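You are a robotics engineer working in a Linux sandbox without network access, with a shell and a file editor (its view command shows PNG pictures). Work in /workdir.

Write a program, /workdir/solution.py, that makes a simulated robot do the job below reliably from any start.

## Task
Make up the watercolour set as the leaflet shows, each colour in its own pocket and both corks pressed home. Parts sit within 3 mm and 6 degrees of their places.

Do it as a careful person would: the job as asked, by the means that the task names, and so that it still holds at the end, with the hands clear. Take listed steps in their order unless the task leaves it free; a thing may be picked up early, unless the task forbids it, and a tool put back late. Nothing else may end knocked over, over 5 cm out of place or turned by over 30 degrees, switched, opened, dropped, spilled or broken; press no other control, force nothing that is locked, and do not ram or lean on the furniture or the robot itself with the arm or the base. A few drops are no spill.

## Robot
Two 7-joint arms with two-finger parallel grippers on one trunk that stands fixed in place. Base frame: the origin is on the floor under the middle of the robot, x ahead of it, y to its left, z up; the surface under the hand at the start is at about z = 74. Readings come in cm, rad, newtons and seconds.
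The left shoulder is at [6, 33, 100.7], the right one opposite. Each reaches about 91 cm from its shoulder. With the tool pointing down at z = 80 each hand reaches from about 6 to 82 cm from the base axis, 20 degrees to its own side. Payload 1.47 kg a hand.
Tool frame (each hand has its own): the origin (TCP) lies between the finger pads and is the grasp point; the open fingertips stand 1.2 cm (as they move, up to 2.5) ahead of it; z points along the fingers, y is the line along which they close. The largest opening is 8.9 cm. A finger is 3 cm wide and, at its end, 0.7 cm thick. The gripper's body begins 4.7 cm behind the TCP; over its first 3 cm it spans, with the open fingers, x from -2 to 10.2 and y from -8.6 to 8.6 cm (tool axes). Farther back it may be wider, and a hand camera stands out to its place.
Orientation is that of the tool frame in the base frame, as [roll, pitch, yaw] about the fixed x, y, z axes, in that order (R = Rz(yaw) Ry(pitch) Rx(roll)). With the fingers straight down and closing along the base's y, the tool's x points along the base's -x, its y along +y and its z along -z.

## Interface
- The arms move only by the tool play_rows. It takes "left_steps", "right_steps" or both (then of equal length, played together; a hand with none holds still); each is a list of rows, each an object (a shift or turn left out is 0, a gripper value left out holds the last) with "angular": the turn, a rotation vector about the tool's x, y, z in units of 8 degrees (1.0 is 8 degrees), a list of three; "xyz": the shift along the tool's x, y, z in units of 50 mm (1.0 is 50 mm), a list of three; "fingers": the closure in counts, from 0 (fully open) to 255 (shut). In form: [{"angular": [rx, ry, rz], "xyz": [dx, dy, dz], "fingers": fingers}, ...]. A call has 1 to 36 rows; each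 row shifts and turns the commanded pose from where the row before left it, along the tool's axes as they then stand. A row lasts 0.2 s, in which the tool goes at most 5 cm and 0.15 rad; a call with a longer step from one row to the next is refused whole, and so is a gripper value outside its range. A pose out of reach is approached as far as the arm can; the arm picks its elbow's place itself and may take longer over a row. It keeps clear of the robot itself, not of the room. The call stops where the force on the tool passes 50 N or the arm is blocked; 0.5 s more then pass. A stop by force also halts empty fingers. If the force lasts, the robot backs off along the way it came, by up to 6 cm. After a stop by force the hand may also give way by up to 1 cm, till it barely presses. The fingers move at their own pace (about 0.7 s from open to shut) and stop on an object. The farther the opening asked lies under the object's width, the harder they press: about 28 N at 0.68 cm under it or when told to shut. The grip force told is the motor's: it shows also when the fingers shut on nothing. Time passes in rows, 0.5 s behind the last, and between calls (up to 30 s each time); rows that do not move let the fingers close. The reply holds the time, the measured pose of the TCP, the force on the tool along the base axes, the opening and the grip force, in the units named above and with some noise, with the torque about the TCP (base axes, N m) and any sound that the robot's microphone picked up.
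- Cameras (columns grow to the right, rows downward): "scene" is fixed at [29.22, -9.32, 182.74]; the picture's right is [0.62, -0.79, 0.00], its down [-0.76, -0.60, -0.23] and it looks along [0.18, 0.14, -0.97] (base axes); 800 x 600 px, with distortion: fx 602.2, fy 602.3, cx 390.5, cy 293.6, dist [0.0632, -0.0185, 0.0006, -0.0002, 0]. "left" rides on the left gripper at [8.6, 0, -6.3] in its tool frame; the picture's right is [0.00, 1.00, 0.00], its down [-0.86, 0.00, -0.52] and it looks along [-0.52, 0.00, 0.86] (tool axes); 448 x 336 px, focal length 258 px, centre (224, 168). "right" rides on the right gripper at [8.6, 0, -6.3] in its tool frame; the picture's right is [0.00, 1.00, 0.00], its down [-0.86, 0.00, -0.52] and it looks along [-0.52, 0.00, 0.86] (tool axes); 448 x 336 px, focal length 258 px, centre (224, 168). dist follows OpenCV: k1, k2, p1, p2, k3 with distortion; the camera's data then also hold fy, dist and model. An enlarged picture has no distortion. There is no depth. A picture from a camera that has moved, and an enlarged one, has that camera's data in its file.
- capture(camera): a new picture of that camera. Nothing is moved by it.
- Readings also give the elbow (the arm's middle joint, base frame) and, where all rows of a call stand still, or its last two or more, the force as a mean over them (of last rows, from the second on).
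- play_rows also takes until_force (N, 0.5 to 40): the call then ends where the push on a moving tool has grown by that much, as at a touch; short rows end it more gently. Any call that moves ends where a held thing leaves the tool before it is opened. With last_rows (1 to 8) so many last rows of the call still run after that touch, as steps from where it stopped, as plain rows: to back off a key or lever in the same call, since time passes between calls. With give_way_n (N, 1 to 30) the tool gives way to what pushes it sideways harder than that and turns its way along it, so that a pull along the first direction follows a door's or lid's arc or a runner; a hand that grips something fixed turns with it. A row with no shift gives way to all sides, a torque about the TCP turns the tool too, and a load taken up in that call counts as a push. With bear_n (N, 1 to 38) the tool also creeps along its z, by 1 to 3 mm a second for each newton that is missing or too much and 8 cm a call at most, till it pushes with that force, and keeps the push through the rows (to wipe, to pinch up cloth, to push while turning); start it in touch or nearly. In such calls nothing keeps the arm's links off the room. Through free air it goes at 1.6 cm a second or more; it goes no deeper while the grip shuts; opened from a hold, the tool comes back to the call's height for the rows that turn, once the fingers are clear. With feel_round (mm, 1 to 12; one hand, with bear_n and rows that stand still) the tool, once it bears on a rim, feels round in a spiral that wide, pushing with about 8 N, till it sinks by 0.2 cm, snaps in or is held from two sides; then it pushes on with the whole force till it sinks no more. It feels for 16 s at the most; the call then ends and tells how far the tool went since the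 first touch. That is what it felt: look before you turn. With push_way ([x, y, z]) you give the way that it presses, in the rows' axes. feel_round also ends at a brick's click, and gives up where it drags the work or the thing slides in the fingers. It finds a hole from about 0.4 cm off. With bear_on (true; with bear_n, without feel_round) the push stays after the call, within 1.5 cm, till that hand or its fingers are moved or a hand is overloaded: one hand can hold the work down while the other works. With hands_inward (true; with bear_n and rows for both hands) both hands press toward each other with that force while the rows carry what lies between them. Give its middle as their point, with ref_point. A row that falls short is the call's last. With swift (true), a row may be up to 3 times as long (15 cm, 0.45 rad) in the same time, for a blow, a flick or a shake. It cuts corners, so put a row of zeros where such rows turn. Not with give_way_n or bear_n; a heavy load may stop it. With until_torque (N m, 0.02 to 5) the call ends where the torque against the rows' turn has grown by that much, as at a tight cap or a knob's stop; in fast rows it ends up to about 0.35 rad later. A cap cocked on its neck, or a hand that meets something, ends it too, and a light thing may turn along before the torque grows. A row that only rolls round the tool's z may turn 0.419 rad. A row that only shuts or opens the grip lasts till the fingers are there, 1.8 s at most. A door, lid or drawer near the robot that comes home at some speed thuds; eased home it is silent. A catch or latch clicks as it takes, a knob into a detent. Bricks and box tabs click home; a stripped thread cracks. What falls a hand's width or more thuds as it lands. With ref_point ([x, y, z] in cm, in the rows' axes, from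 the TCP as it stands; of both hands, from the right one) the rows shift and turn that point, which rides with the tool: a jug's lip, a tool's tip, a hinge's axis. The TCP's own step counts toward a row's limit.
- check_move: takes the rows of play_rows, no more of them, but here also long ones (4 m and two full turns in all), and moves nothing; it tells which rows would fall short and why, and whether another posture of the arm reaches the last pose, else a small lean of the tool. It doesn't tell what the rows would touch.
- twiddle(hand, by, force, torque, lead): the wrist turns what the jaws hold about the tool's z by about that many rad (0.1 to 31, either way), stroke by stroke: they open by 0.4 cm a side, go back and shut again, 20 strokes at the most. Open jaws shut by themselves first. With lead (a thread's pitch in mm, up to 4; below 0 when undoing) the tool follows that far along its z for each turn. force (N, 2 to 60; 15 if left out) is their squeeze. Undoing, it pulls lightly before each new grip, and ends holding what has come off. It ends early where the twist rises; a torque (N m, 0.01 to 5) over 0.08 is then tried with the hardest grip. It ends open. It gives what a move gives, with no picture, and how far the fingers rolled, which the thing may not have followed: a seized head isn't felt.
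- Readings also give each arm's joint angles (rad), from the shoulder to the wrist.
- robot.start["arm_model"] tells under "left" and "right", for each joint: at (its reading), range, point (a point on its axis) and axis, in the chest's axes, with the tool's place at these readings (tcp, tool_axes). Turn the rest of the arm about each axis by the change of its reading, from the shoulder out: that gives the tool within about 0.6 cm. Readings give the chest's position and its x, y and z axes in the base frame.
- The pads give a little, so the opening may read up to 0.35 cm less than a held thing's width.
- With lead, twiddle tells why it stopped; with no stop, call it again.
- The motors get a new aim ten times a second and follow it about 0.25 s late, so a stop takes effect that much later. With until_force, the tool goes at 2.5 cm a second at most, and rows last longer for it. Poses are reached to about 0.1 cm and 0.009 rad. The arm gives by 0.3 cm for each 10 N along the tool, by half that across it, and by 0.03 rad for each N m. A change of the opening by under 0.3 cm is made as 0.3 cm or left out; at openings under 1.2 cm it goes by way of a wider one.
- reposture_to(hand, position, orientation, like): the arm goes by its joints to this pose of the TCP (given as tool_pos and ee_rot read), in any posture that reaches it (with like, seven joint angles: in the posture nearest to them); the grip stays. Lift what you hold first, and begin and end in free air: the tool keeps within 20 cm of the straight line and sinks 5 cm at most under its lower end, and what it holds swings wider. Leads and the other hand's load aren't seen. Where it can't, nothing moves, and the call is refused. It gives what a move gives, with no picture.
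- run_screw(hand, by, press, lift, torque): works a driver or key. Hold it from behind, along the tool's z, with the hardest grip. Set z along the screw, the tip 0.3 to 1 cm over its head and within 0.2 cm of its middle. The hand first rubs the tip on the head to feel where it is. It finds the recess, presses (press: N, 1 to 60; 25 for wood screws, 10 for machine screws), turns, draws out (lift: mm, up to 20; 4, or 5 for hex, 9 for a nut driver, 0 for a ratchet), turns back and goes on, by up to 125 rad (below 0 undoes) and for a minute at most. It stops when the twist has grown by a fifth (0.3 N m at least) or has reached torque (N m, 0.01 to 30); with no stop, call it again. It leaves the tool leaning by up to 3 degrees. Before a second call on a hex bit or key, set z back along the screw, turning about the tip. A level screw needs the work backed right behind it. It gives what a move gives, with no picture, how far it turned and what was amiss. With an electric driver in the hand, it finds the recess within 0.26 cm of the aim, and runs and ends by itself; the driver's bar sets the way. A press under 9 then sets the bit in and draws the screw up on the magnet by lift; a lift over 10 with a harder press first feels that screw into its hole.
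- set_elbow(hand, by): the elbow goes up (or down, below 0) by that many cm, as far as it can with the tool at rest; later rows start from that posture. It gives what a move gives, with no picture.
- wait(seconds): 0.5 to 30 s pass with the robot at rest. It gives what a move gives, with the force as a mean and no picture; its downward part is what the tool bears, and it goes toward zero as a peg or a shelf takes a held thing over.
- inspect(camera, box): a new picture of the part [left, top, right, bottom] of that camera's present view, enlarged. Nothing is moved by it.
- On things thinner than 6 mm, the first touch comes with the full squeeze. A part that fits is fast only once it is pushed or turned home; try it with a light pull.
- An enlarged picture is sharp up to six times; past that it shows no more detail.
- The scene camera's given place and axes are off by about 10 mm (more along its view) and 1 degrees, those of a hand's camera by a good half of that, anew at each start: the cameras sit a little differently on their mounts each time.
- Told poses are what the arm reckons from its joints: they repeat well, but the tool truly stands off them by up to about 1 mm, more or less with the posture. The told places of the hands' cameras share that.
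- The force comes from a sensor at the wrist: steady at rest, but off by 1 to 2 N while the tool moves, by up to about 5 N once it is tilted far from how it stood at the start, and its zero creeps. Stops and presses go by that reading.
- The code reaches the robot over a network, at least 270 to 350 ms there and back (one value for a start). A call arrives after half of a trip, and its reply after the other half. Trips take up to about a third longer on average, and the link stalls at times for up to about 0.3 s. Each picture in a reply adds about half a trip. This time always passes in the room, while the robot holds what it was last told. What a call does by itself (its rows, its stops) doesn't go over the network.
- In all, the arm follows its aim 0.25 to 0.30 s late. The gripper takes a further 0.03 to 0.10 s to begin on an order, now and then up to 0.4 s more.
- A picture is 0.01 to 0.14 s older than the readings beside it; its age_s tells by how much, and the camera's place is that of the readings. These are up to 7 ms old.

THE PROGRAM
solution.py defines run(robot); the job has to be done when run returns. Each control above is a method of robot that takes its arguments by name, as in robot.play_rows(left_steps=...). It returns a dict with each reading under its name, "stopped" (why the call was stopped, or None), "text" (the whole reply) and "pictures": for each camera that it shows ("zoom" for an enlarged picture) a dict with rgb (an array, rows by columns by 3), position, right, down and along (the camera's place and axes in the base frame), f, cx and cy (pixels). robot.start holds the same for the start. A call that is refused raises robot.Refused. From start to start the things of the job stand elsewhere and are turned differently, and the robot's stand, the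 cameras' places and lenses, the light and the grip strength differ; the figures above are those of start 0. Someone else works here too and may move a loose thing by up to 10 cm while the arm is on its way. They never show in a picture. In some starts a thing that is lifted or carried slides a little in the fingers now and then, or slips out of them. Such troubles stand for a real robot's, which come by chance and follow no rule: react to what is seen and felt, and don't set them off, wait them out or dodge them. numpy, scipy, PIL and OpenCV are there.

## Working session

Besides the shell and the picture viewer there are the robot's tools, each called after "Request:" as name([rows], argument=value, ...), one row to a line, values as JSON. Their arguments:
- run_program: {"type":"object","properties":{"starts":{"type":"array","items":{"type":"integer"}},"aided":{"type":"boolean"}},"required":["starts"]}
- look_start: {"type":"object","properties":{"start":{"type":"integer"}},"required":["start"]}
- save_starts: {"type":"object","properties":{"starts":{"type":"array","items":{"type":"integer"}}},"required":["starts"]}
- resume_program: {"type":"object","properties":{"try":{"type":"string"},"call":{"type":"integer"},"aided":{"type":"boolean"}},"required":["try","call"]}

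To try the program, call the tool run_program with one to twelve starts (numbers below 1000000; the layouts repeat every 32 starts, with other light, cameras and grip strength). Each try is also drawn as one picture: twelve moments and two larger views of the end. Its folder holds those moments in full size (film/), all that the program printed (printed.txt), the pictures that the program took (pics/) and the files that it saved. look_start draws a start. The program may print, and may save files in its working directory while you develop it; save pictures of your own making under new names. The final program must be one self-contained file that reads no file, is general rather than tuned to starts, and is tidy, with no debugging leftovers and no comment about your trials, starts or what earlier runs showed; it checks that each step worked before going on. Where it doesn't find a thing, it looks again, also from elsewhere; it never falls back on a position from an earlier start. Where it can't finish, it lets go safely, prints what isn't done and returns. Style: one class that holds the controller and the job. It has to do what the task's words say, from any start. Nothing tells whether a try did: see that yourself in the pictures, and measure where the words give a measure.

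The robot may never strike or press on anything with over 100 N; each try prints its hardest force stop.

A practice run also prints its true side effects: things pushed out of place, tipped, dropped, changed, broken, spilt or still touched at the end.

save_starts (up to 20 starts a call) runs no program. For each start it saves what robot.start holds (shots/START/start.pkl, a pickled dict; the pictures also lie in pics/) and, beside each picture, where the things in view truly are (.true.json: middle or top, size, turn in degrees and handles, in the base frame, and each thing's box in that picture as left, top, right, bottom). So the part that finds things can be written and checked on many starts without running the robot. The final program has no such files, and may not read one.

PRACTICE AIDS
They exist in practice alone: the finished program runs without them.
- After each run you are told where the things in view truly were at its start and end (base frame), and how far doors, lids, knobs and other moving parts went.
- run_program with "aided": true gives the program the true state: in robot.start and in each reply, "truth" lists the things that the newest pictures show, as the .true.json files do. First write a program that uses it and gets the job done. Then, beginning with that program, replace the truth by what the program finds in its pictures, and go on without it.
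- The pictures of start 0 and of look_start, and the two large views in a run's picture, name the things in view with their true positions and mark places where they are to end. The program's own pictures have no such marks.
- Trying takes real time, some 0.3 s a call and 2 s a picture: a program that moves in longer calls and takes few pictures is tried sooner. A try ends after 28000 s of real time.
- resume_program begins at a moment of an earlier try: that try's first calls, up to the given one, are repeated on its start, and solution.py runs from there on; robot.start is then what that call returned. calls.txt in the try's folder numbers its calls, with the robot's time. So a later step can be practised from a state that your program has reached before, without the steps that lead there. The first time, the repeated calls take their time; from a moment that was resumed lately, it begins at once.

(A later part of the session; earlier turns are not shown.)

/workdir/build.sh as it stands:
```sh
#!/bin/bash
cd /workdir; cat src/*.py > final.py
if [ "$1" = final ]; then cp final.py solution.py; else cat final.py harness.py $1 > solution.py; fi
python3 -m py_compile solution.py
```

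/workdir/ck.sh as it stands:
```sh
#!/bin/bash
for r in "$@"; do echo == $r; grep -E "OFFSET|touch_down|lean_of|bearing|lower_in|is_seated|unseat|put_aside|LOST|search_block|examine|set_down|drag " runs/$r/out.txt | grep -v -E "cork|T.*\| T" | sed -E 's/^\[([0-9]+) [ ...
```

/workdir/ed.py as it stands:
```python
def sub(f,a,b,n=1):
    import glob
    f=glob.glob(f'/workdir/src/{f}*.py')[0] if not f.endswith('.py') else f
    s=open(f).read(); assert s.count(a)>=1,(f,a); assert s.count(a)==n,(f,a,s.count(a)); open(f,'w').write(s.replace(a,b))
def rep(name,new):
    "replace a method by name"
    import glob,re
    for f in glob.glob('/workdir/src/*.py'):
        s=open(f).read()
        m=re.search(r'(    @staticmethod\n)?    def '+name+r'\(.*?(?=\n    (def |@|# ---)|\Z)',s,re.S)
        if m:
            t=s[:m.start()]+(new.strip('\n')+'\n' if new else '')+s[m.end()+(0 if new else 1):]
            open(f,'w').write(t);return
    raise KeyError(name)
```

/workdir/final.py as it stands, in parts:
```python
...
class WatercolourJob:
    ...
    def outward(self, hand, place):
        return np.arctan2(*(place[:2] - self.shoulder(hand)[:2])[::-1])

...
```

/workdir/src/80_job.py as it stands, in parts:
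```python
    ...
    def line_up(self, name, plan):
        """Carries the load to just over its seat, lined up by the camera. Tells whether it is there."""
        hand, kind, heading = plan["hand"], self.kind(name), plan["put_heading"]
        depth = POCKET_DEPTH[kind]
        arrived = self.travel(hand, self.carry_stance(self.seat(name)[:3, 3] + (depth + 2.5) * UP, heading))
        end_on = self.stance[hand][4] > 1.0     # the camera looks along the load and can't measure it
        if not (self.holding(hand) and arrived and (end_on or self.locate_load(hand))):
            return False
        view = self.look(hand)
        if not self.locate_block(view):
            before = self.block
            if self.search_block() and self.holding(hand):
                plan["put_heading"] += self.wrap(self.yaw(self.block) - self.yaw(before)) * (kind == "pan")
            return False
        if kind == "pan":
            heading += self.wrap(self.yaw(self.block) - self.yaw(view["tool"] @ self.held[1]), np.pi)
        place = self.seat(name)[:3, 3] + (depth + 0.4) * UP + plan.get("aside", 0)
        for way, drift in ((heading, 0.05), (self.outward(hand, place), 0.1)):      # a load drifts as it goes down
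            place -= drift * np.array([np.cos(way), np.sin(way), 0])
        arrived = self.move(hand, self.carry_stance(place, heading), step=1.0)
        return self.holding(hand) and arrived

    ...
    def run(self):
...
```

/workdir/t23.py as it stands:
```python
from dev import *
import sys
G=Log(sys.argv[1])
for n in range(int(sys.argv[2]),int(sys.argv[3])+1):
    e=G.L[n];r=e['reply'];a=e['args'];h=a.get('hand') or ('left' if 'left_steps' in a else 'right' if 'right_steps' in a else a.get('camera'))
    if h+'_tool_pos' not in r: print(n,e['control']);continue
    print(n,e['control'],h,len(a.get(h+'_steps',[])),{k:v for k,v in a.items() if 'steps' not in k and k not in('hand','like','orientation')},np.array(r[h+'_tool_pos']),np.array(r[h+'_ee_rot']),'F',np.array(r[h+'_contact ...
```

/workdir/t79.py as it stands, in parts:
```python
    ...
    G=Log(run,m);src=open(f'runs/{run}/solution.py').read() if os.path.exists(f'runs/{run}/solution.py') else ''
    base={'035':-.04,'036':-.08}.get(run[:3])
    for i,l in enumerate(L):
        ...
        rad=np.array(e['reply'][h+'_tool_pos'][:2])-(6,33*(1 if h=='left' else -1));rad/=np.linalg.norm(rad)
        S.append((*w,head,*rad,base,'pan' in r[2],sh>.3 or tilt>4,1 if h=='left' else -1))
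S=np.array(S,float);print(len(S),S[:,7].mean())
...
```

Request:
run_program(starts=[412,1045,295,148,1090,137], aided=true)

```text
start 412: the program ran to its end; ended at 658 s after 368 calls; force stops 0; side effects: none; picture: runs/037_start412/film.png
truly, at the start (base frame, cm): beech paint block middle [60.0, -1.4, 76.1], turned -87.0 degrees; yellow paint pan middle [78.4, 14.1, 74.9], turned 171.0 degrees; orange paint pan middle [61.2, 38.8, 74.9], turned 146.0 degrees; red paint pan middle [47.4, 20.4, 74.9], turned -69.0 degrees; pink paint pan middle [48.2, 50.5, 74.9], turned 125.0 degrees; purple paint pan middle [71.8, -5.1, 74.9], turned -126.0 degrees; blue paint pan middle [53.4, 39.2, 74.9], turned 74.0 degrees; green paint pan middle [41.4, 21.1, 74.9], turned 4.0 degrees; black paint pan middle [61.5, 17.8, 74.9], turned -130.0 degrees; teal water jar middle [67.1, -27.1, 76.0], turned -156.0 degrees; grey water jar middle [42.6, 2.5, 76.0], turned 119.0 degrees; mixing dish middle [46.4, -5.8, 74.9], turned 44.0 degrees; wash brush middle [73.7, -16.5, 80.9], turned -60.0 degrees; cork stopper middle [41.7, -34.7, 75.0], turned 43.0 degrees; cork stopper middle [65.2, -36.9, 75.0], turned 170.0 degrees; drilled brush block middle [73.7, -16.5, 75.5], turned -60.0 degrees
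truly, at the end (base frame, cm): beech paint block middle [60.0, -1.4, 76.1], turned -87.0 degrees; yellow paint pan middle [62.8, 10.3, 76.7], turned 93.0 degrees; orange paint pan middle [63.1, 6.4, 76.7], turned 93.0 degrees; red paint pan middle [63.2, 2.4, 76.7], turned -87.0 degrees; pink paint pan middle [63.5, -1.6, 76.7], turned 93.0 degrees; purple paint pan middle [56.1, 10.0, 76.7], turned -87.0 degrees; blue paint pan middle [56.3, 6.0, 76.7], turned -88.0 degrees; green paint pan middle [56.4, 2.0, 76.7], turned -88.0 degrees; black paint pan middle [56.6, -2.0, 76.7], turned 93.0 degrees; teal water jar middle [63.9, -6.8, 77.8], turned -108.0 degrees; grey water jar middle [64.3, -12.8, 77.8], turned 125.0 degrees; mixing dish middle [56.7, -8.0, 76.7], turned 66.0 degrees; wash brush middle [57.1, -14.0, 82.1], turned -53.0 degrees; cork stopper middle [64.3, -12.8, 80.0], turned 50.0 degrees; cork stopper middle [63.9, -6.8, 80.0], turned -163.0 degrees
The set is made up.

start 1045: the program ran to its end; ended at 789 s after 397 calls; force stops 0; side effects: none; picture: runs/037_start1045/film.png
truly, at the start (base frame, cm): beech paint block middle [68.6, -10.9, 76.1], turned -87.0 degrees; yellow paint pan middle [54.9, -5.1, 74.9], turned -122.0 degrees; orange paint pan middle [78.5, 21.3, 74.9], turned -63.0 degrees; red paint pan middle [61.8, 9.8, 74.9], turned 120.0 degrees; pink paint pan middle [52.3, 37.0, 74.9], turned -80.0 degrees; purple paint pan middle [47.4, 22.1, 74.9], turned -41.0 degrees; blue paint pan middle [65.4, 28.7, 74.9], turned 83.0 degrees; green paint pan middle [82.2, 3.2, 74.9], turned 105.0 degrees; black paint pan middle [48.5, 27.9, 74.9], turned -117.0 degrees; teal water jar middle [63.3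, -33.7, 76.0], turned -87.0 degrees; grey water jar middle [66.5, -48.0, 76.0], turned 167.0 degrees; mixing dish middle [55.9, -12.3, 74.9], turned 16.0 degrees; wash brush middle [74.9, -37.7, 80.9], turned -120.0 degrees; cork stopper middle [62.0, -39.1, 75.0], turned -93.0 degrees; cork stopper middle [50.6, -19.5, 75.0], turned 153.0 degrees; drilled brush block middle [74.9, -37.7, 75.5], turned -120.0 degrees
truly, at the end (base frame, cm): beech paint block middle [68.7, -10.9, 76.1], turned -87.0 degrees; yellow paint pan middle [71.5, 0.9, 76.7], turned -87.0 degrees; orange paint pan middle [71.7, -3.1, 76.7], turned -87.0 degrees; red paint pan middle [71.9, -7.2, 76.7], turned 93.0 degrees; pink paint pan middle [72.1, -11.1, 76.7], turned -87.0 degrees; purple paint pan middle [64.7, 0.5, 76.7], turned -87.0 degrees; blue paint pan middle [64.9, -3.5, 76.7], turned -87.0 degrees; green paint pan middle [65.2, -7.4, 76.7], turned 93.0 degrees; black paint pan middle [65.3, -11.5, 76.7], turned -87.0 degrees; teal water jar middle [72.6, -16.3, 77.8], turned -134.0 degrees; grey water jar middle [72.9, -22.3, 77.8], turned -125.0 degrees; mixing dish middle [65.4, -17.5, 76.7], turned 50.0 degrees; wash brush middle [65.7, -23.4, 82.1], turned -107.0 degrees; cork stopper middle [72.6, -16.3, 80.0], turned -73.0 degrees; cork stopper middle [72.9, -22.3, 80.0], turned 144.0 degrees; drilled brush block middle [75.0, -37.8, 75.5], turned -120.0 degrees
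The set is made up.

start 295: the program ran to its end; ended at 654 s after 345 calls; force stops 0; side effects: none; picture: runs/037_start295/film.png
truly, at the start (base frame, cm): beech paint block middle [57.5, -7.2, 76.1], turned 87.0 degrees; yellow paint pan middle [75.5, 13.8, 74.9], turned 29.0 degrees; orange paint pan middle [38.3, 2.8, 74.9], turned -28.0 degrees; red paint pan middle [63.4, 30.6, 74.9], turned 175.0 degrees; pink paint pan middle [40.9, 15.4, 74.9], turned -169.0 degrees; purple paint pan middle [47.4, 16.5, 74.9], turned -72.0 degrees; blue paint pan middle [44.2, -3.0, 74.9], turned -5.0 degrees; green paint pan middle [53.7, 24.8, 74.9], turned 86.0 degrees; black paint pan middle [57.6, 17.2, 74.9], turned -1.0 degrees; teal water jar middle [70.8, -12.7, 76.0], turned 96.0 degrees; grey water jar middle [37.9, -33.4, 76.0], turned -24.0 degrees; mixing dish middle [63.5, -48.3, 74.9], turned -100.0 degrees; wash brush middle [58.0, -33.2, 80.9], turned -75.0 degrees; cork stopper middle [47.8, -27.3, 75.0], turned 61.0 degrees; cork stopper middle [72.4, -34.4, 75.0], turned 116.0 degrees; drilled brush block middle [58.0, -33.2, 75.5], turned -75.0 degrees
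truly, at the end (base frame, cm): beech paint block middle [57.5, -7.2, 76.1], turned 87.0 degrees; yellow paint pan middle [53.5, -18.5, 76.7], turned 87.0 degrees; orange paint pan middle [53.6, -14.5, 76.7], turned -93.0 degrees; red paint pan middle [53.9, -10.5, 76.7], turned 87.0 degrees; pink paint pan middle [54.1, -6.5, 76.7], turned 87.0 degrees; purple paint pan middle [60.2, -19.0, 76.7], turned -93.0 degrees; blue paint pan middle [60.4, -15.0, 76.7], turned 87.0 degrees; green paint pan middle [60.6, -11.0, 76.7], turned 87.0 degrees; black paint pan middle [61.0, -7.0, 76.7], turned -93.0 degrees; teal water jar middle [54.3, -1.3, 77.8], turned 128.0 degrees; grey water jar middle [54.6, 4.7, 77.8], turned 30.0 degrees; mixing dish middle [61.4, -1.0, 76.7], turned -40.0 degrees; wash brush middle [61.8, 5.0, 82.1], turned -41.0 degrees; cork stopper middle [54.6, 4.7, 80.0], turned 90.0 degrees; cork stopper middle [54.3, -1.3, 80.0], turned 150.0 degrees; drilled brush block middle [58.0, -33.2, 75.5], turned -75.0 degrees
The set is made up.

start 148: the program ran to its end; ended at 586 s after 315 calls; force stops 0; side effects: none; picture: runs/037_start148/film.png
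truly, at the start (base frame, cm): beech paint block middle [65.0, 2.9, 76.1], turned -84.0 degrees; yellow paint pan middle [67.3, 39.7, 74.9], turned 103.0 degrees; orange paint pan middle [49.1, 12.5, 74.9], turned -134.0 degrees; red paint pan middle [51.3, -3.5, 74.9], turned -156.0 degrees; pink paint pan middle [59.1, 50.1, 74.9], turned 46.0 degrees; purple paint pan middle [43.2, 43.1, 74.9], turned 22.0 degrees; blue paint pan middle [59.0, 22.3, 74.9], turned 123.0 degrees; green paint pan middle [55.0, 44.2, 74.9], turned -112.0 degrees; black paint pan middle [69.4, 26.9, 74.9], turned -42.0 degrees; teal water jar middle [42.7, -14.9, 76.0], turned -93.0 degrees; grey water jar middle [74.6, -22.9, 76.0], turned -166.0 degrees; mixing dish middle [52.0, -35.3, 74.9], turned 106.0 degrees; wash brush middle [58.9, -21.5, 80.9], turned -121.0 degrees; cork stopper middle [63.7, -30.1, 75.0], turned 167.0 degrees; cork stopper middle [43.3, 0.7, 75.0], turned -112.0 degrees; drilled brush block middle [58.9, -21.5, 75.5], turned -121.0 degrees
truly, at the end (base frame, cm): beech paint block middle [65.0, 2.9, 76.1], turned -83.0 degrees; yellow paint pan middle [67.0, 14.7, 76.7], turned 97.0 degrees; orange paint pan middle [67.5, 10.8, 76.7], turned 96.0 degrees; red paint pan middle [68.0, 6.8, 76.7], turned 96.0 degrees; pink paint pan middle [68.4, 2.8, 76.7], turned -84.0 degrees; purple paint pan middle [60.3, 14.0, 76.7], turned -84.0 degrees; blue paint pan middle [60.7, 10.0, 76.7], turned 97.0 degrees; green paint pan middle [61.2, 6.1, 76.7], turned 97.0 degrees; black paint pan middle [61.6, 2.0, 76.7], turned -83.0 degrees; teal water jar middle [69.3, -2.3, 77.8], turned -87.0 degrees; grey water jar middle [70.0, -8.3, 77.8], turned -123.0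 degrees; mixing dish middle [62.1, -3.9, 76.7], turned 165.0 degrees; wash brush middle [62.8, -9.9, 82.1], turned -112.0 degrees; cork stopper middle [69.3, -2.3, 80.0], turned -170.0 degrees; cork stopper middle [70.0, -8.3, 80.0], turned -148.0 degrees; drilled brush block middle [58.9, -21.5, 75.5], turned -121.0 degrees
The set is made up.

start 1090: the program ran to its end; ended at 671 s after 378 calls; force stops 0; side effects: none; picture: runs/037_start1090/film.png
truly, at the start (base frame, cm): beech paint block middle [57.4, 4.3, 76.1], turned -176.0 degrees; yellow paint pan middle [45.4, 34.6, 74.9], turned -104.0 degrees; orange paint pan middle [63.8, 18.1, 74.9], turned -67.0 degrees; red paint pan middle [63.5, 30.2, 74.9], turned 151.0 degrees; pink paint pan middle [46.5, 21.3, 74.9], turned 9.0 degrees; purple paint pan middle [49.2, -9.5, 74.9], turned 57.0 degrees; blue paint pan middle [60.3, 37.8, 74.9], turned 113.0 degrees; green paint pan middle [40.9, 18.6, 74.9], turned 28.0 degrees; black paint pan middle [46.6, 48.4, 74.9], turned 173.0 degrees; teal water jar middle [52.5, -16.6, 76.0], turned 16.0 degrees; grey water jar middle [40.9, -15.2, 76.0], turned -135.0 degrees; mixing dish middle [61.7, -9.2, 74.9], turned -80.0 degrees; wash brush middle [61.0, -22.5, 80.9], turned -122.0 degrees; cork stopper middle [47.9, -45.4, 75.0], turned 131.0 degrees; cork stopper middle [70.0, -42.1, 75.0], turned -157.0 degrees; drilled brush block middle [61.0, -22.5, 75.5], turned -122.0 degrees
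truly, at the end (base frame, cm): beech paint block middle [57.4, 4.3, 76.1], turned -176.0 degrees; yellow paint pan middle [69.2, 1.8, 76.7], turned -176.0 degrees; orange paint pan middle [65.2, 1.5, 76.7], turned 4.0 degrees; red paint pan middle [61.2, 1.2, 76.7], turned -176.0 degrees; pink paint pan middle [57.2, 1.0, 76.7], turned 4.0 degrees; purple paint pan middle [68.7, 8.6, 76.7], turned 4.0 degrees; blue paint pan middle [64.7, 8.2, 76.7], turned -176.0 degrees; green paint pan middle [60.8, 8.0, 76.7], turned 4.0 degrees; black paint pan middle [56.8, 7.7, 76.7], turned -176.0 degrees; teal water jar middle [52.1, 0.4, 77.8], turned 57.0 degrees; grey water jar middle [46.1, 0.0, 77.8], turned -117.0 degrees; mixing dish middle [50.7, 7.4, 76.7], turned -45.0 degrees; wash brush middle [44.7, 7.0, 82.1], turned -87.0 degrees; cork stopper middle [46.1, 0.0, 80.0], turned -174.0 degrees; cork stopper middle [52.1, 0.4, 80.0], turned -112.0 degrees; drilled brush block middle [61.0, -22.5, 75.5], turned -122.0 degrees
The set is made up.

start 137: the program ran to its end; ended at 713 s after 350 calls; force stops 0; side effects: none; picture: runs/037_start137/film.png
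truly, at the start (base frame, cm): beech paint block middle [68.0, 2.8, 76.1], turned 88.0 degrees; yellow paint pan middle [55.9, -2.1, 74.9], turned 8.0 degrees; orange paint pan middle [39.2, 5.7, 74.9], turned -107.0 degrees; red paint pan middle [60.0, 34.2, 74.9], turned -78.0 degrees; pink paint pan middle [45.4, 34.8, 74.9], turned -98.0 degrees; purple paint pan middle [54.3, 3.6, 74.9], turned -71.0 degrees; blue paint pan middle [46.4, 24.7, 74.9], turned -152.0 degrees; green paint pan middle [45.4, 10.9, 74.9], turned -94.0 degrees; black paint pan middle [47.1, 42.8, 74.9], turned 14.0 degrees; teal water jar middle [56.7, -38.7, 76.0], turned -132.0 degrees; grey water jar middle [43.2, -48.7, 76.0], turned -99.0 degrees; mixing dish middle [60.3, -24.2, 74.9], turned -20.0 degrees; wash brush middle [72.8, -25.2, 80.9], turned -120.0 degrees; cork stopper middle [51.4, -11.9, 75.0], turned -150.0 degrees; cork stopper middle [40.1, -12.7, 75.0], turned 85.0 degrees; drilled brush block middle [72.8, -25.2, 75.5], turned -120.0 degrees
truly, at the end (base frame, cm): beech paint block middle [68.0, 2.8, 76.1], turned 88.0 degrees; yellow paint pan middle [64.1, -8.7, 76.7], turned -92.0 degrees; orange paint pan middle [64.3, -4.6, 76.7], turned -92.0 degrees; red paint pan middle [64.5, -0.6, 76.7], turned -92.0 degrees; pink paint pan middle [64.5, 3.3, 76.7], turned 88.0 degrees; purple paint pan middle [71.0, -8.9, 76.7], turned -92.0 degrees; blue paint pan middle [71.1, -4.9, 76.7], turned -92.0 degrees; green paint pan middle [71.2, -1.0, 76.7], turned -92.0 degrees; black paint pan middle [71.3, 3.0, 76.7], turned -92.0 degrees; teal water jar middle [64.6, 8.5, 77.8], turned -77.0 degrees; grey water jar middle [64.8, 14.5, 77.8], turned -21.0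 degrees; mixing dish middle [71.8, 9.1, 76.7], turned 29.0 degrees; wash brush middle [72.0, 15.0, 82.1], turned -91.0 degrees; cork stopper middle [64.6, 8.5, 80.0], turned -139.0 degrees; cork stopper middle [64.8, 14.5, 80.0], turned 135.0 degrees
The set is made up.
```

```bash
cd /workdir && ./ck.sh $(cd runs; ls -d 037_*) | sed -E 's/=> True [-0-9.]+ \|/OK/g; s/=> False [-0-9.]+/OUT/g; s/\| L \[[^]]*\] t[0-9]+ //g; s/ [0-9.]+ (left|right)//; s/^[0-9]+ +//; s/\| B \[[^]]*\] //g' | cut -c1-170; python3 - <<'E'
s=open('/workdir/t79.py').read()
s=s.replace("{'035':-.04,'036':-.08}.get(run[:3])","{'035':-.04,'036':-.08}.get(run[:3],-.05)").replace("        S.append((*w,","        if run[:3]>='037': w=w-0.1*rad\n        S.append((*w,")
open('/workdir/t79.py','w').write(s)
E
python3 t79.py
```

```text
== 037_start1045

yellow pan [0. 0.14] [-0.01 0.14] | td 0.00 t0 | OK
orange pan [-0.15] [-0.01 0.15] | td 0.01 t0 | OK
red pan [-0. -0.24] [ 0.01 -0.24] | td 0.02 t0 | OK set_down pink pan <52.58 -3.53 73.99 y-0.0 t0.3> t0 |
pink pan [-0. -0.22] [0.22 0.01] | td 0.59 t0 | td 0.05 t0 | OK
purple pan [-0. -0.24] [ 0.01 -0.24] | td 0.27 t0 | OK
blue pan [0.23] [ 0.01 -0.23] | td 0.78 t1 | td 0.47 t0 | td 0.78 t0 | td 0.60 t0 | td 0.00 t0 | OK set_down green pan <52.55 -3.43 75.31 y-0.0 t0.3> t0 | examine green p
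green pan [-0. -0.2] [0.2 0.01] | td 0.48 t0 | td -0.05 t0 | OK
black pan [-0.17] [ 0.01 -0.17] | td -0.01 t0 | OK
teal jar [0.18] [ 0.18 -0. ] | td 0.39 t1 | td -0.12 t0 | OK
grey jar [0.26] [0.15 0.21] | td 0.50 t3 | td 0.46 t4 | td 0.40 t7 | OUT | td -0.05 t0 | OK
dish [-0. -0.14] [ 0.12 -0.07] | td 0.23 t7 | OUT | td 0.09 t4 | OK
brush [0.21] [0.2 0.03] | td -0.06 t3 | OK
== 037_start1090

yellow pan [-0. -0.16] [-0.16 -0.01] | td 0.69 t0 | td 0.71 t0 | td 0.68 t0 | td 0.69 t0 | td 0.64 t0 | OUT | td -0.12 t0 | OK
orange pan [-0.27] [-0.27 -0.02] | td 0.70 t0 | td -0.07 t1 | OK
red pan [-0.19] [-0.19 -0.01] | td -0.10 t0 | OK
pink pan [-0.17] [-0.16 -0.01] | td 0.67 t0 | td -0.07 t0 | OK
purple pan [-0.25] [-0.02 0.25] | td 0.70 t0 | td -0.11 t0 | OK
blue pan [-0. -0.2] [ 0.01 -0.2 ] | td -0.10 t0 | OK
green pan [0.25] [0.25 0.02] | td 0.53 t0 | td -0.09 t0 | OK
black pan [0.2] [0.2 0.01] | td -0.10 t0 | OK
teal jar [-0.14] [-0.13 0.05] | td -0.14 t0 | OK
grey jar [-0.25] [-0.2 0.16] | td 0.26 t11 | OUT | td -0.13 t0 | OK
dish [0.22] [0.12 0.18] | td 0.45 t4 | td 0.37 t6 | OUT | td -0.03 t1 | OK
brush [-0.15] [-0.11 -0.11] | td -0.06 t1 | OK is_seated purple pan False | is_seated yellow pan False |
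== 037_start137

yellow pan [-0. -0.24] [-0.01 -0.24] | td 0.84 t0 | td 0.06 t0 | OK
orange pan [0.2] [0.01 0.2 ] | td 0.06 t0 | OK
red pan [0. 0.22] [ 0.22 -0.01] | td -0.06 t0 | OK
pink pan [0.21] [-0.01 -0.21] | td -0.03 t0 | OK
purple pan [0.15] [ 0.15 -0.01] | td 0.08 t0 | OK
blue pan [0. 0.25] [-0.25 0.01] | td 0.11 t1 | OK
green pan [0. 0.2] [-0.2 0.01] | td 0.09 t0 | OK
black pan [0.14] [-0. -0.14] | td -0.05 t0 | OK
teal jar [-0.24] [-0.15 -0.19] | td 0.48 t13 | OUT | td 0.11 t0 | OK
grey jar [-0. -0.24] [ 0.19 -0.14] | td 0.04 t0 | OK holding LOST 6.04 | examine dish [ 63.6 -29.63 74.95] ([ 63.56 -29.59 74.95] [0. 0. 1.]) t0 |
dish [0. 0.19] [-0.14 0.13] | td 0.02 t0 | OK
brush [0.24] [0.19 0.14] | td 0.51 t1 | OK is_seated orange pan False | is_seated yellow pan False |
== 037_start148

yellow pan [-0. -0.22] [ 0.03 -0.22] | td -0.03 t0 | OK
orange pan [-0. -0.22] [-0.22 -0.02] | td -0.04 t1 | OK
red pan [0. 0.25] [0.25 0.03] | td 0.54 t0 | td -0.07 t0 | OK
pink pan [0.25] [ 0.03 -0.24] | td 0.43 t0 | td 0.55 t0 | td 0.49 t0 | td -0.07 t0 | OK
purple pan [-0.19] [-0.02 0.19] | td -0.05 t0 | OK
blue pan [0.16] [ 0.02 -0.16] | td -0.03 t0 | OK
green pan [-0.18] [-0.02 0.18] | td -0.03 t0 | OK
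black pan [0.13] [ 0.01 -0.13] | td -0.01 t0 | OK
teal jar [-0.26] [-0.19 0.18] | td -0.07 t0 | OK
grey jar [-0. -0.19] [ 0.14 -0.12] | td 0.05 t0 | OK
dish [-0.2] [-0.11 -0.17] | td -0.05 t0 | OK
brush [-0. -0.24] [ 0.09 -0.22] | td 0.02 t1 | OK
== 037_start295

yellow pan [0.18] [ 0.18 -0.01] | td -0.12 t0 | OK
orange pan [-0.22] [0.01 0.22] | td 0.69 t0 | td -0.12 t0 | OK
red pan [-0.27] [0.02 0.27] | td -0.09 t0 | OK
pink pan [-0. -0.16] [-0.16 0.01] | td -0.02 t0 | OK
purple pan [-0. -0.14] [-0.01 -0.14] | td 0.06 t0 | OK
blue pan [-0.15] [-0.01 -0.15] | td 0.06 t0 | OK
green pan [-0.24] [-0.02 -0.24] | td 0.81 t1 | td 0.79 t1 | td 0.02 t0 | OK
black pan [-0.14] [0.01 0.14] | td -0.13 t0 | OK
teal jar [-0.2] [-0.13 -0.15] | td -0.08 t0 | OK
grey jar [0.16] [0.1 0.13] | td 0.53 t1 | td -0.04 t0 | OK
dish [0. 0.21] [-0.14 0.15] | td 0.05 t0 | OK
brush [-0.26] [-0.22 -0.15] | td -0.19 t0 | OK is_seated orange pan False | is_seated yellow pan False |
== 037_start412

yellow pan [0.17] [ 0.01 -0.17] | td -0.04 t0 | OK
orange pan [0. 0.26] [0.26 0.01] | td 0.58 t0 | td -0.09 t0 | OK
red pan [-0.16] [-0.01 0.16] | td -0.08 t0 | OK
pink pan [0. 0.21] [0.21 0.01] | td 0.51 t0 | td -0.09 t0 | OK
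purple pan [-0.27] [-0.27 -0.01] | td 0.18 t13 | OUT | td 0.10 t0 | OK
blue pan [0.23] [ 0.01 -0.23] | td 0.52 t1 | td 0.57 t1 | td 0.59 t1 | td 0.60 t1 | td 0.54 t1 | OUT | td -0.06 t0 | OK
green pan [-0.26] [-0.01 0.26] | td 0.72 t0 | td -0.09 t0 | OK
black pan [-0. -0.22] [-0.22 -0.01] | td -0.08 t0 | OK
teal jar [0. 0.15] [-0.12 0.09] | td 0.01 t0 | OK
grey jar [0.26] [0.17 0.2 ] | td 0.69 t0 | td 0.53 t0 | td 0.00 t0 | OK
dish [0. 0.15] [-0.12 0.08] | td 0.05 t0 | OK
brush [0.19] [0.18 0.07] | td 2.16 t1 | td -0.06 t1 | OK
176 0.5
rad [0.025 0.054 0.154 0.025 0.101 0.223 0.208] 61.15049813697167
x [0.112 0.191 0.028 0.03  0.142 0.226 0.219] 75.45141807262038
```

```bash
cd /workdir && grep -n "green pan" runs/037_start1045/out.txt | sed -n 2,14p | cut -c1-330; n=$(grep "set_down green" runs/037_start1045/out.txt | sed -E 's/^\[([0-9]+).*/\1/'); python3 t23.py 037_start1045 $((n-9)) $((n)) | cut -c1-330
```

```text
117:[190 386s] plan green pan {cost:6.95 hand:left grasp:{turn:1.57 tilt:0.63 height:0.30 ahead:0.00 width:2.60} play:1.40 heading:0.28 put_heading:-1.57 goal:<54.00 14.50 74.00 y0.0 t0.0>}
118:[192 397s]   observe (green pan <82.59 10.79 74.00 y112.5 t0.0> T[82.5, 10.7, 74.9] y112.0 t0 z[74.0, 75.8])
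119:[192 397s] pick green pan False 4.01 None
120:[192 397s] plan green pan {cost:5.07 hand:left grasp:{turn:1.57 tilt:0.52 height:0.30 ahead:0.00 width:2.60} play:1.40 heading:0.39 put_heading:-1.57 goal:<52.50 -3.50 74.00 y0.0 t0.0>}
121:[194 405s]   observe (green pan <82.58 10.76 74.00 y112.5 t0.0> T[82.5, 10.7, 74.9] y112.0 t0 z[74.0, 75.8])
122:[198 414s]   take green pan True 2.60
123:[198 414s] pick green pan True 2.60 (green pan <-0.52 0.00 3.39 y-90.0 t30.0>)
124:[202 426s] set_down green pan <52.55 -3.43 75.31 y-0.0 t0.3> T[52.3, -3.5, 74.9] y1.0 t0 z[74.0, 75.8]
125:[212 454s]     fit_fallen green pan 0.75 [52.49 -3.39 74.9 ] [0. 0. 1.]
126:[212 454s]   examine green pan [52.36 -3.51 74.9 ] ([52.49 -3.39 74.9 ] [0. 0. 1.]) T[52.3, -3.5, 74.9] y1.0 t0 z[74.0, 75.8]
127:[212 454s] retrieve green pan True 54.73
128:[212 454s] plan green pan {cost:1.24 hand:right grasp:{turn:0.00 tilt:0.00 height:0.95 ahead:0.00 width:3.60} play:1.40 heading:0.01 put_heading:1.62 goal:None}
130:[217 470s]   observe (green pan <52.27 -3.43 74.00 y0.8 t0.0> T[52.3, -3.5, 74.9] y1.0 t0 z[74.0, 75.8])
193 play_rows left 8 {} [81.33 10.3  82.25] [ 3.14 -0.53  0.39] F [ 1.5 -0.4 -0.5] op 4.01 q [ 0.07  1.2   0.71  0.89 -1.23  1.02  1.25] 
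194 capture
195 play_rows left 1 {} [81.31 10.18 81.17] [ 3.14 -0.53  0.39] F [ 1.6 -0.3 -0.4] op 4.01 q [ 0.07  1.22  0.7   0.89 -1.23  1.    1.26] 
196 play_rows left 9 {'until_force': 5} [81.39 10.21 77.3 ] [ 3.14 -0.53  0.39] F [ 1.7 -0.8 -0.3] op 4.01 q [ 0.09  1.28  0.67  0.86 -1.25  0.95  1.28] 
197 play_rows left 1 {} [81.34 10.21 77.27] [ 3.14 -0.53  0.4 ] F [ 1.4 -0.3 -0.1] op 2.6 q [ 0.09  1.28  0.66  0.86 -1.24  0.95  1.29] 
198 play_rows left 3 {} [81.29 10.24 80.18] [ 3.14 -0.53  0.4 ] F [ 2.  -0.3 -1. ] op 2.6 q [ 0.08  1.23  0.67  0.88 -1.22  0.98  1.27] 
199 play_rows left 18 {} [52.35 -2.22 79.87] [-3.14 -0.53 -1.58] F [-0.8 -0.9  0.2] op 2.6 q [-0.59  1.22  1.27  1.96 -1.1   0.68 -0.46] 
200 play_rows left 36 {'until_force': 4} [52.4  -2.19 78.56] [-3.14 -0.53 -1.57] F [-0.9 -1.3  0.5] op 2.6 q [-0.58  1.23  1.24  1.96 -1.11  0.66 -0.46] stopped in row 15 (left hand): the force on the tool changed by as much as was asked; the commanded pose now lies on the row's line, as far along as the tool got
201 play_rows left 1 {} [52.34 -2.26 78.65] [-3.14 -0.53 -1.57] F [-0.8 -1.2  0.7] op 3.51 q [-0.58  1.23  1.24  1.96 -1.11  0.66 -0.46] 
202 play_rows left 4 {} [52.26 -2.23 83.58] [-3.14 -0.53 -1.58] F [-0.6 -1.2  0.8] op 3.51 q [-0.62  1.16  1.34  1.97 -1.03  0.73 -0.47] 
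```

```bash
cd /workdir && python3 - <<'E'
from ed import *
sub('80','((heading, 0.05), (self.outward(hand, place), 0.1)):      #','((heading, 0.04), (self.outward(hand, place), 0.12)):     #')
E
./build.sh; cat sm.sh
```

```text
#!/bin/bash
for r in "$@"; do echo "== $r"; grep -E "FAILED|LOST|STOP|REFUSED|False|search|put_aside|unseat|bearing|Error| None T" runs/$r/out.txt | grep -v "brush None" | cut -c1-${W:-170} | head -${N:-14}; done
```

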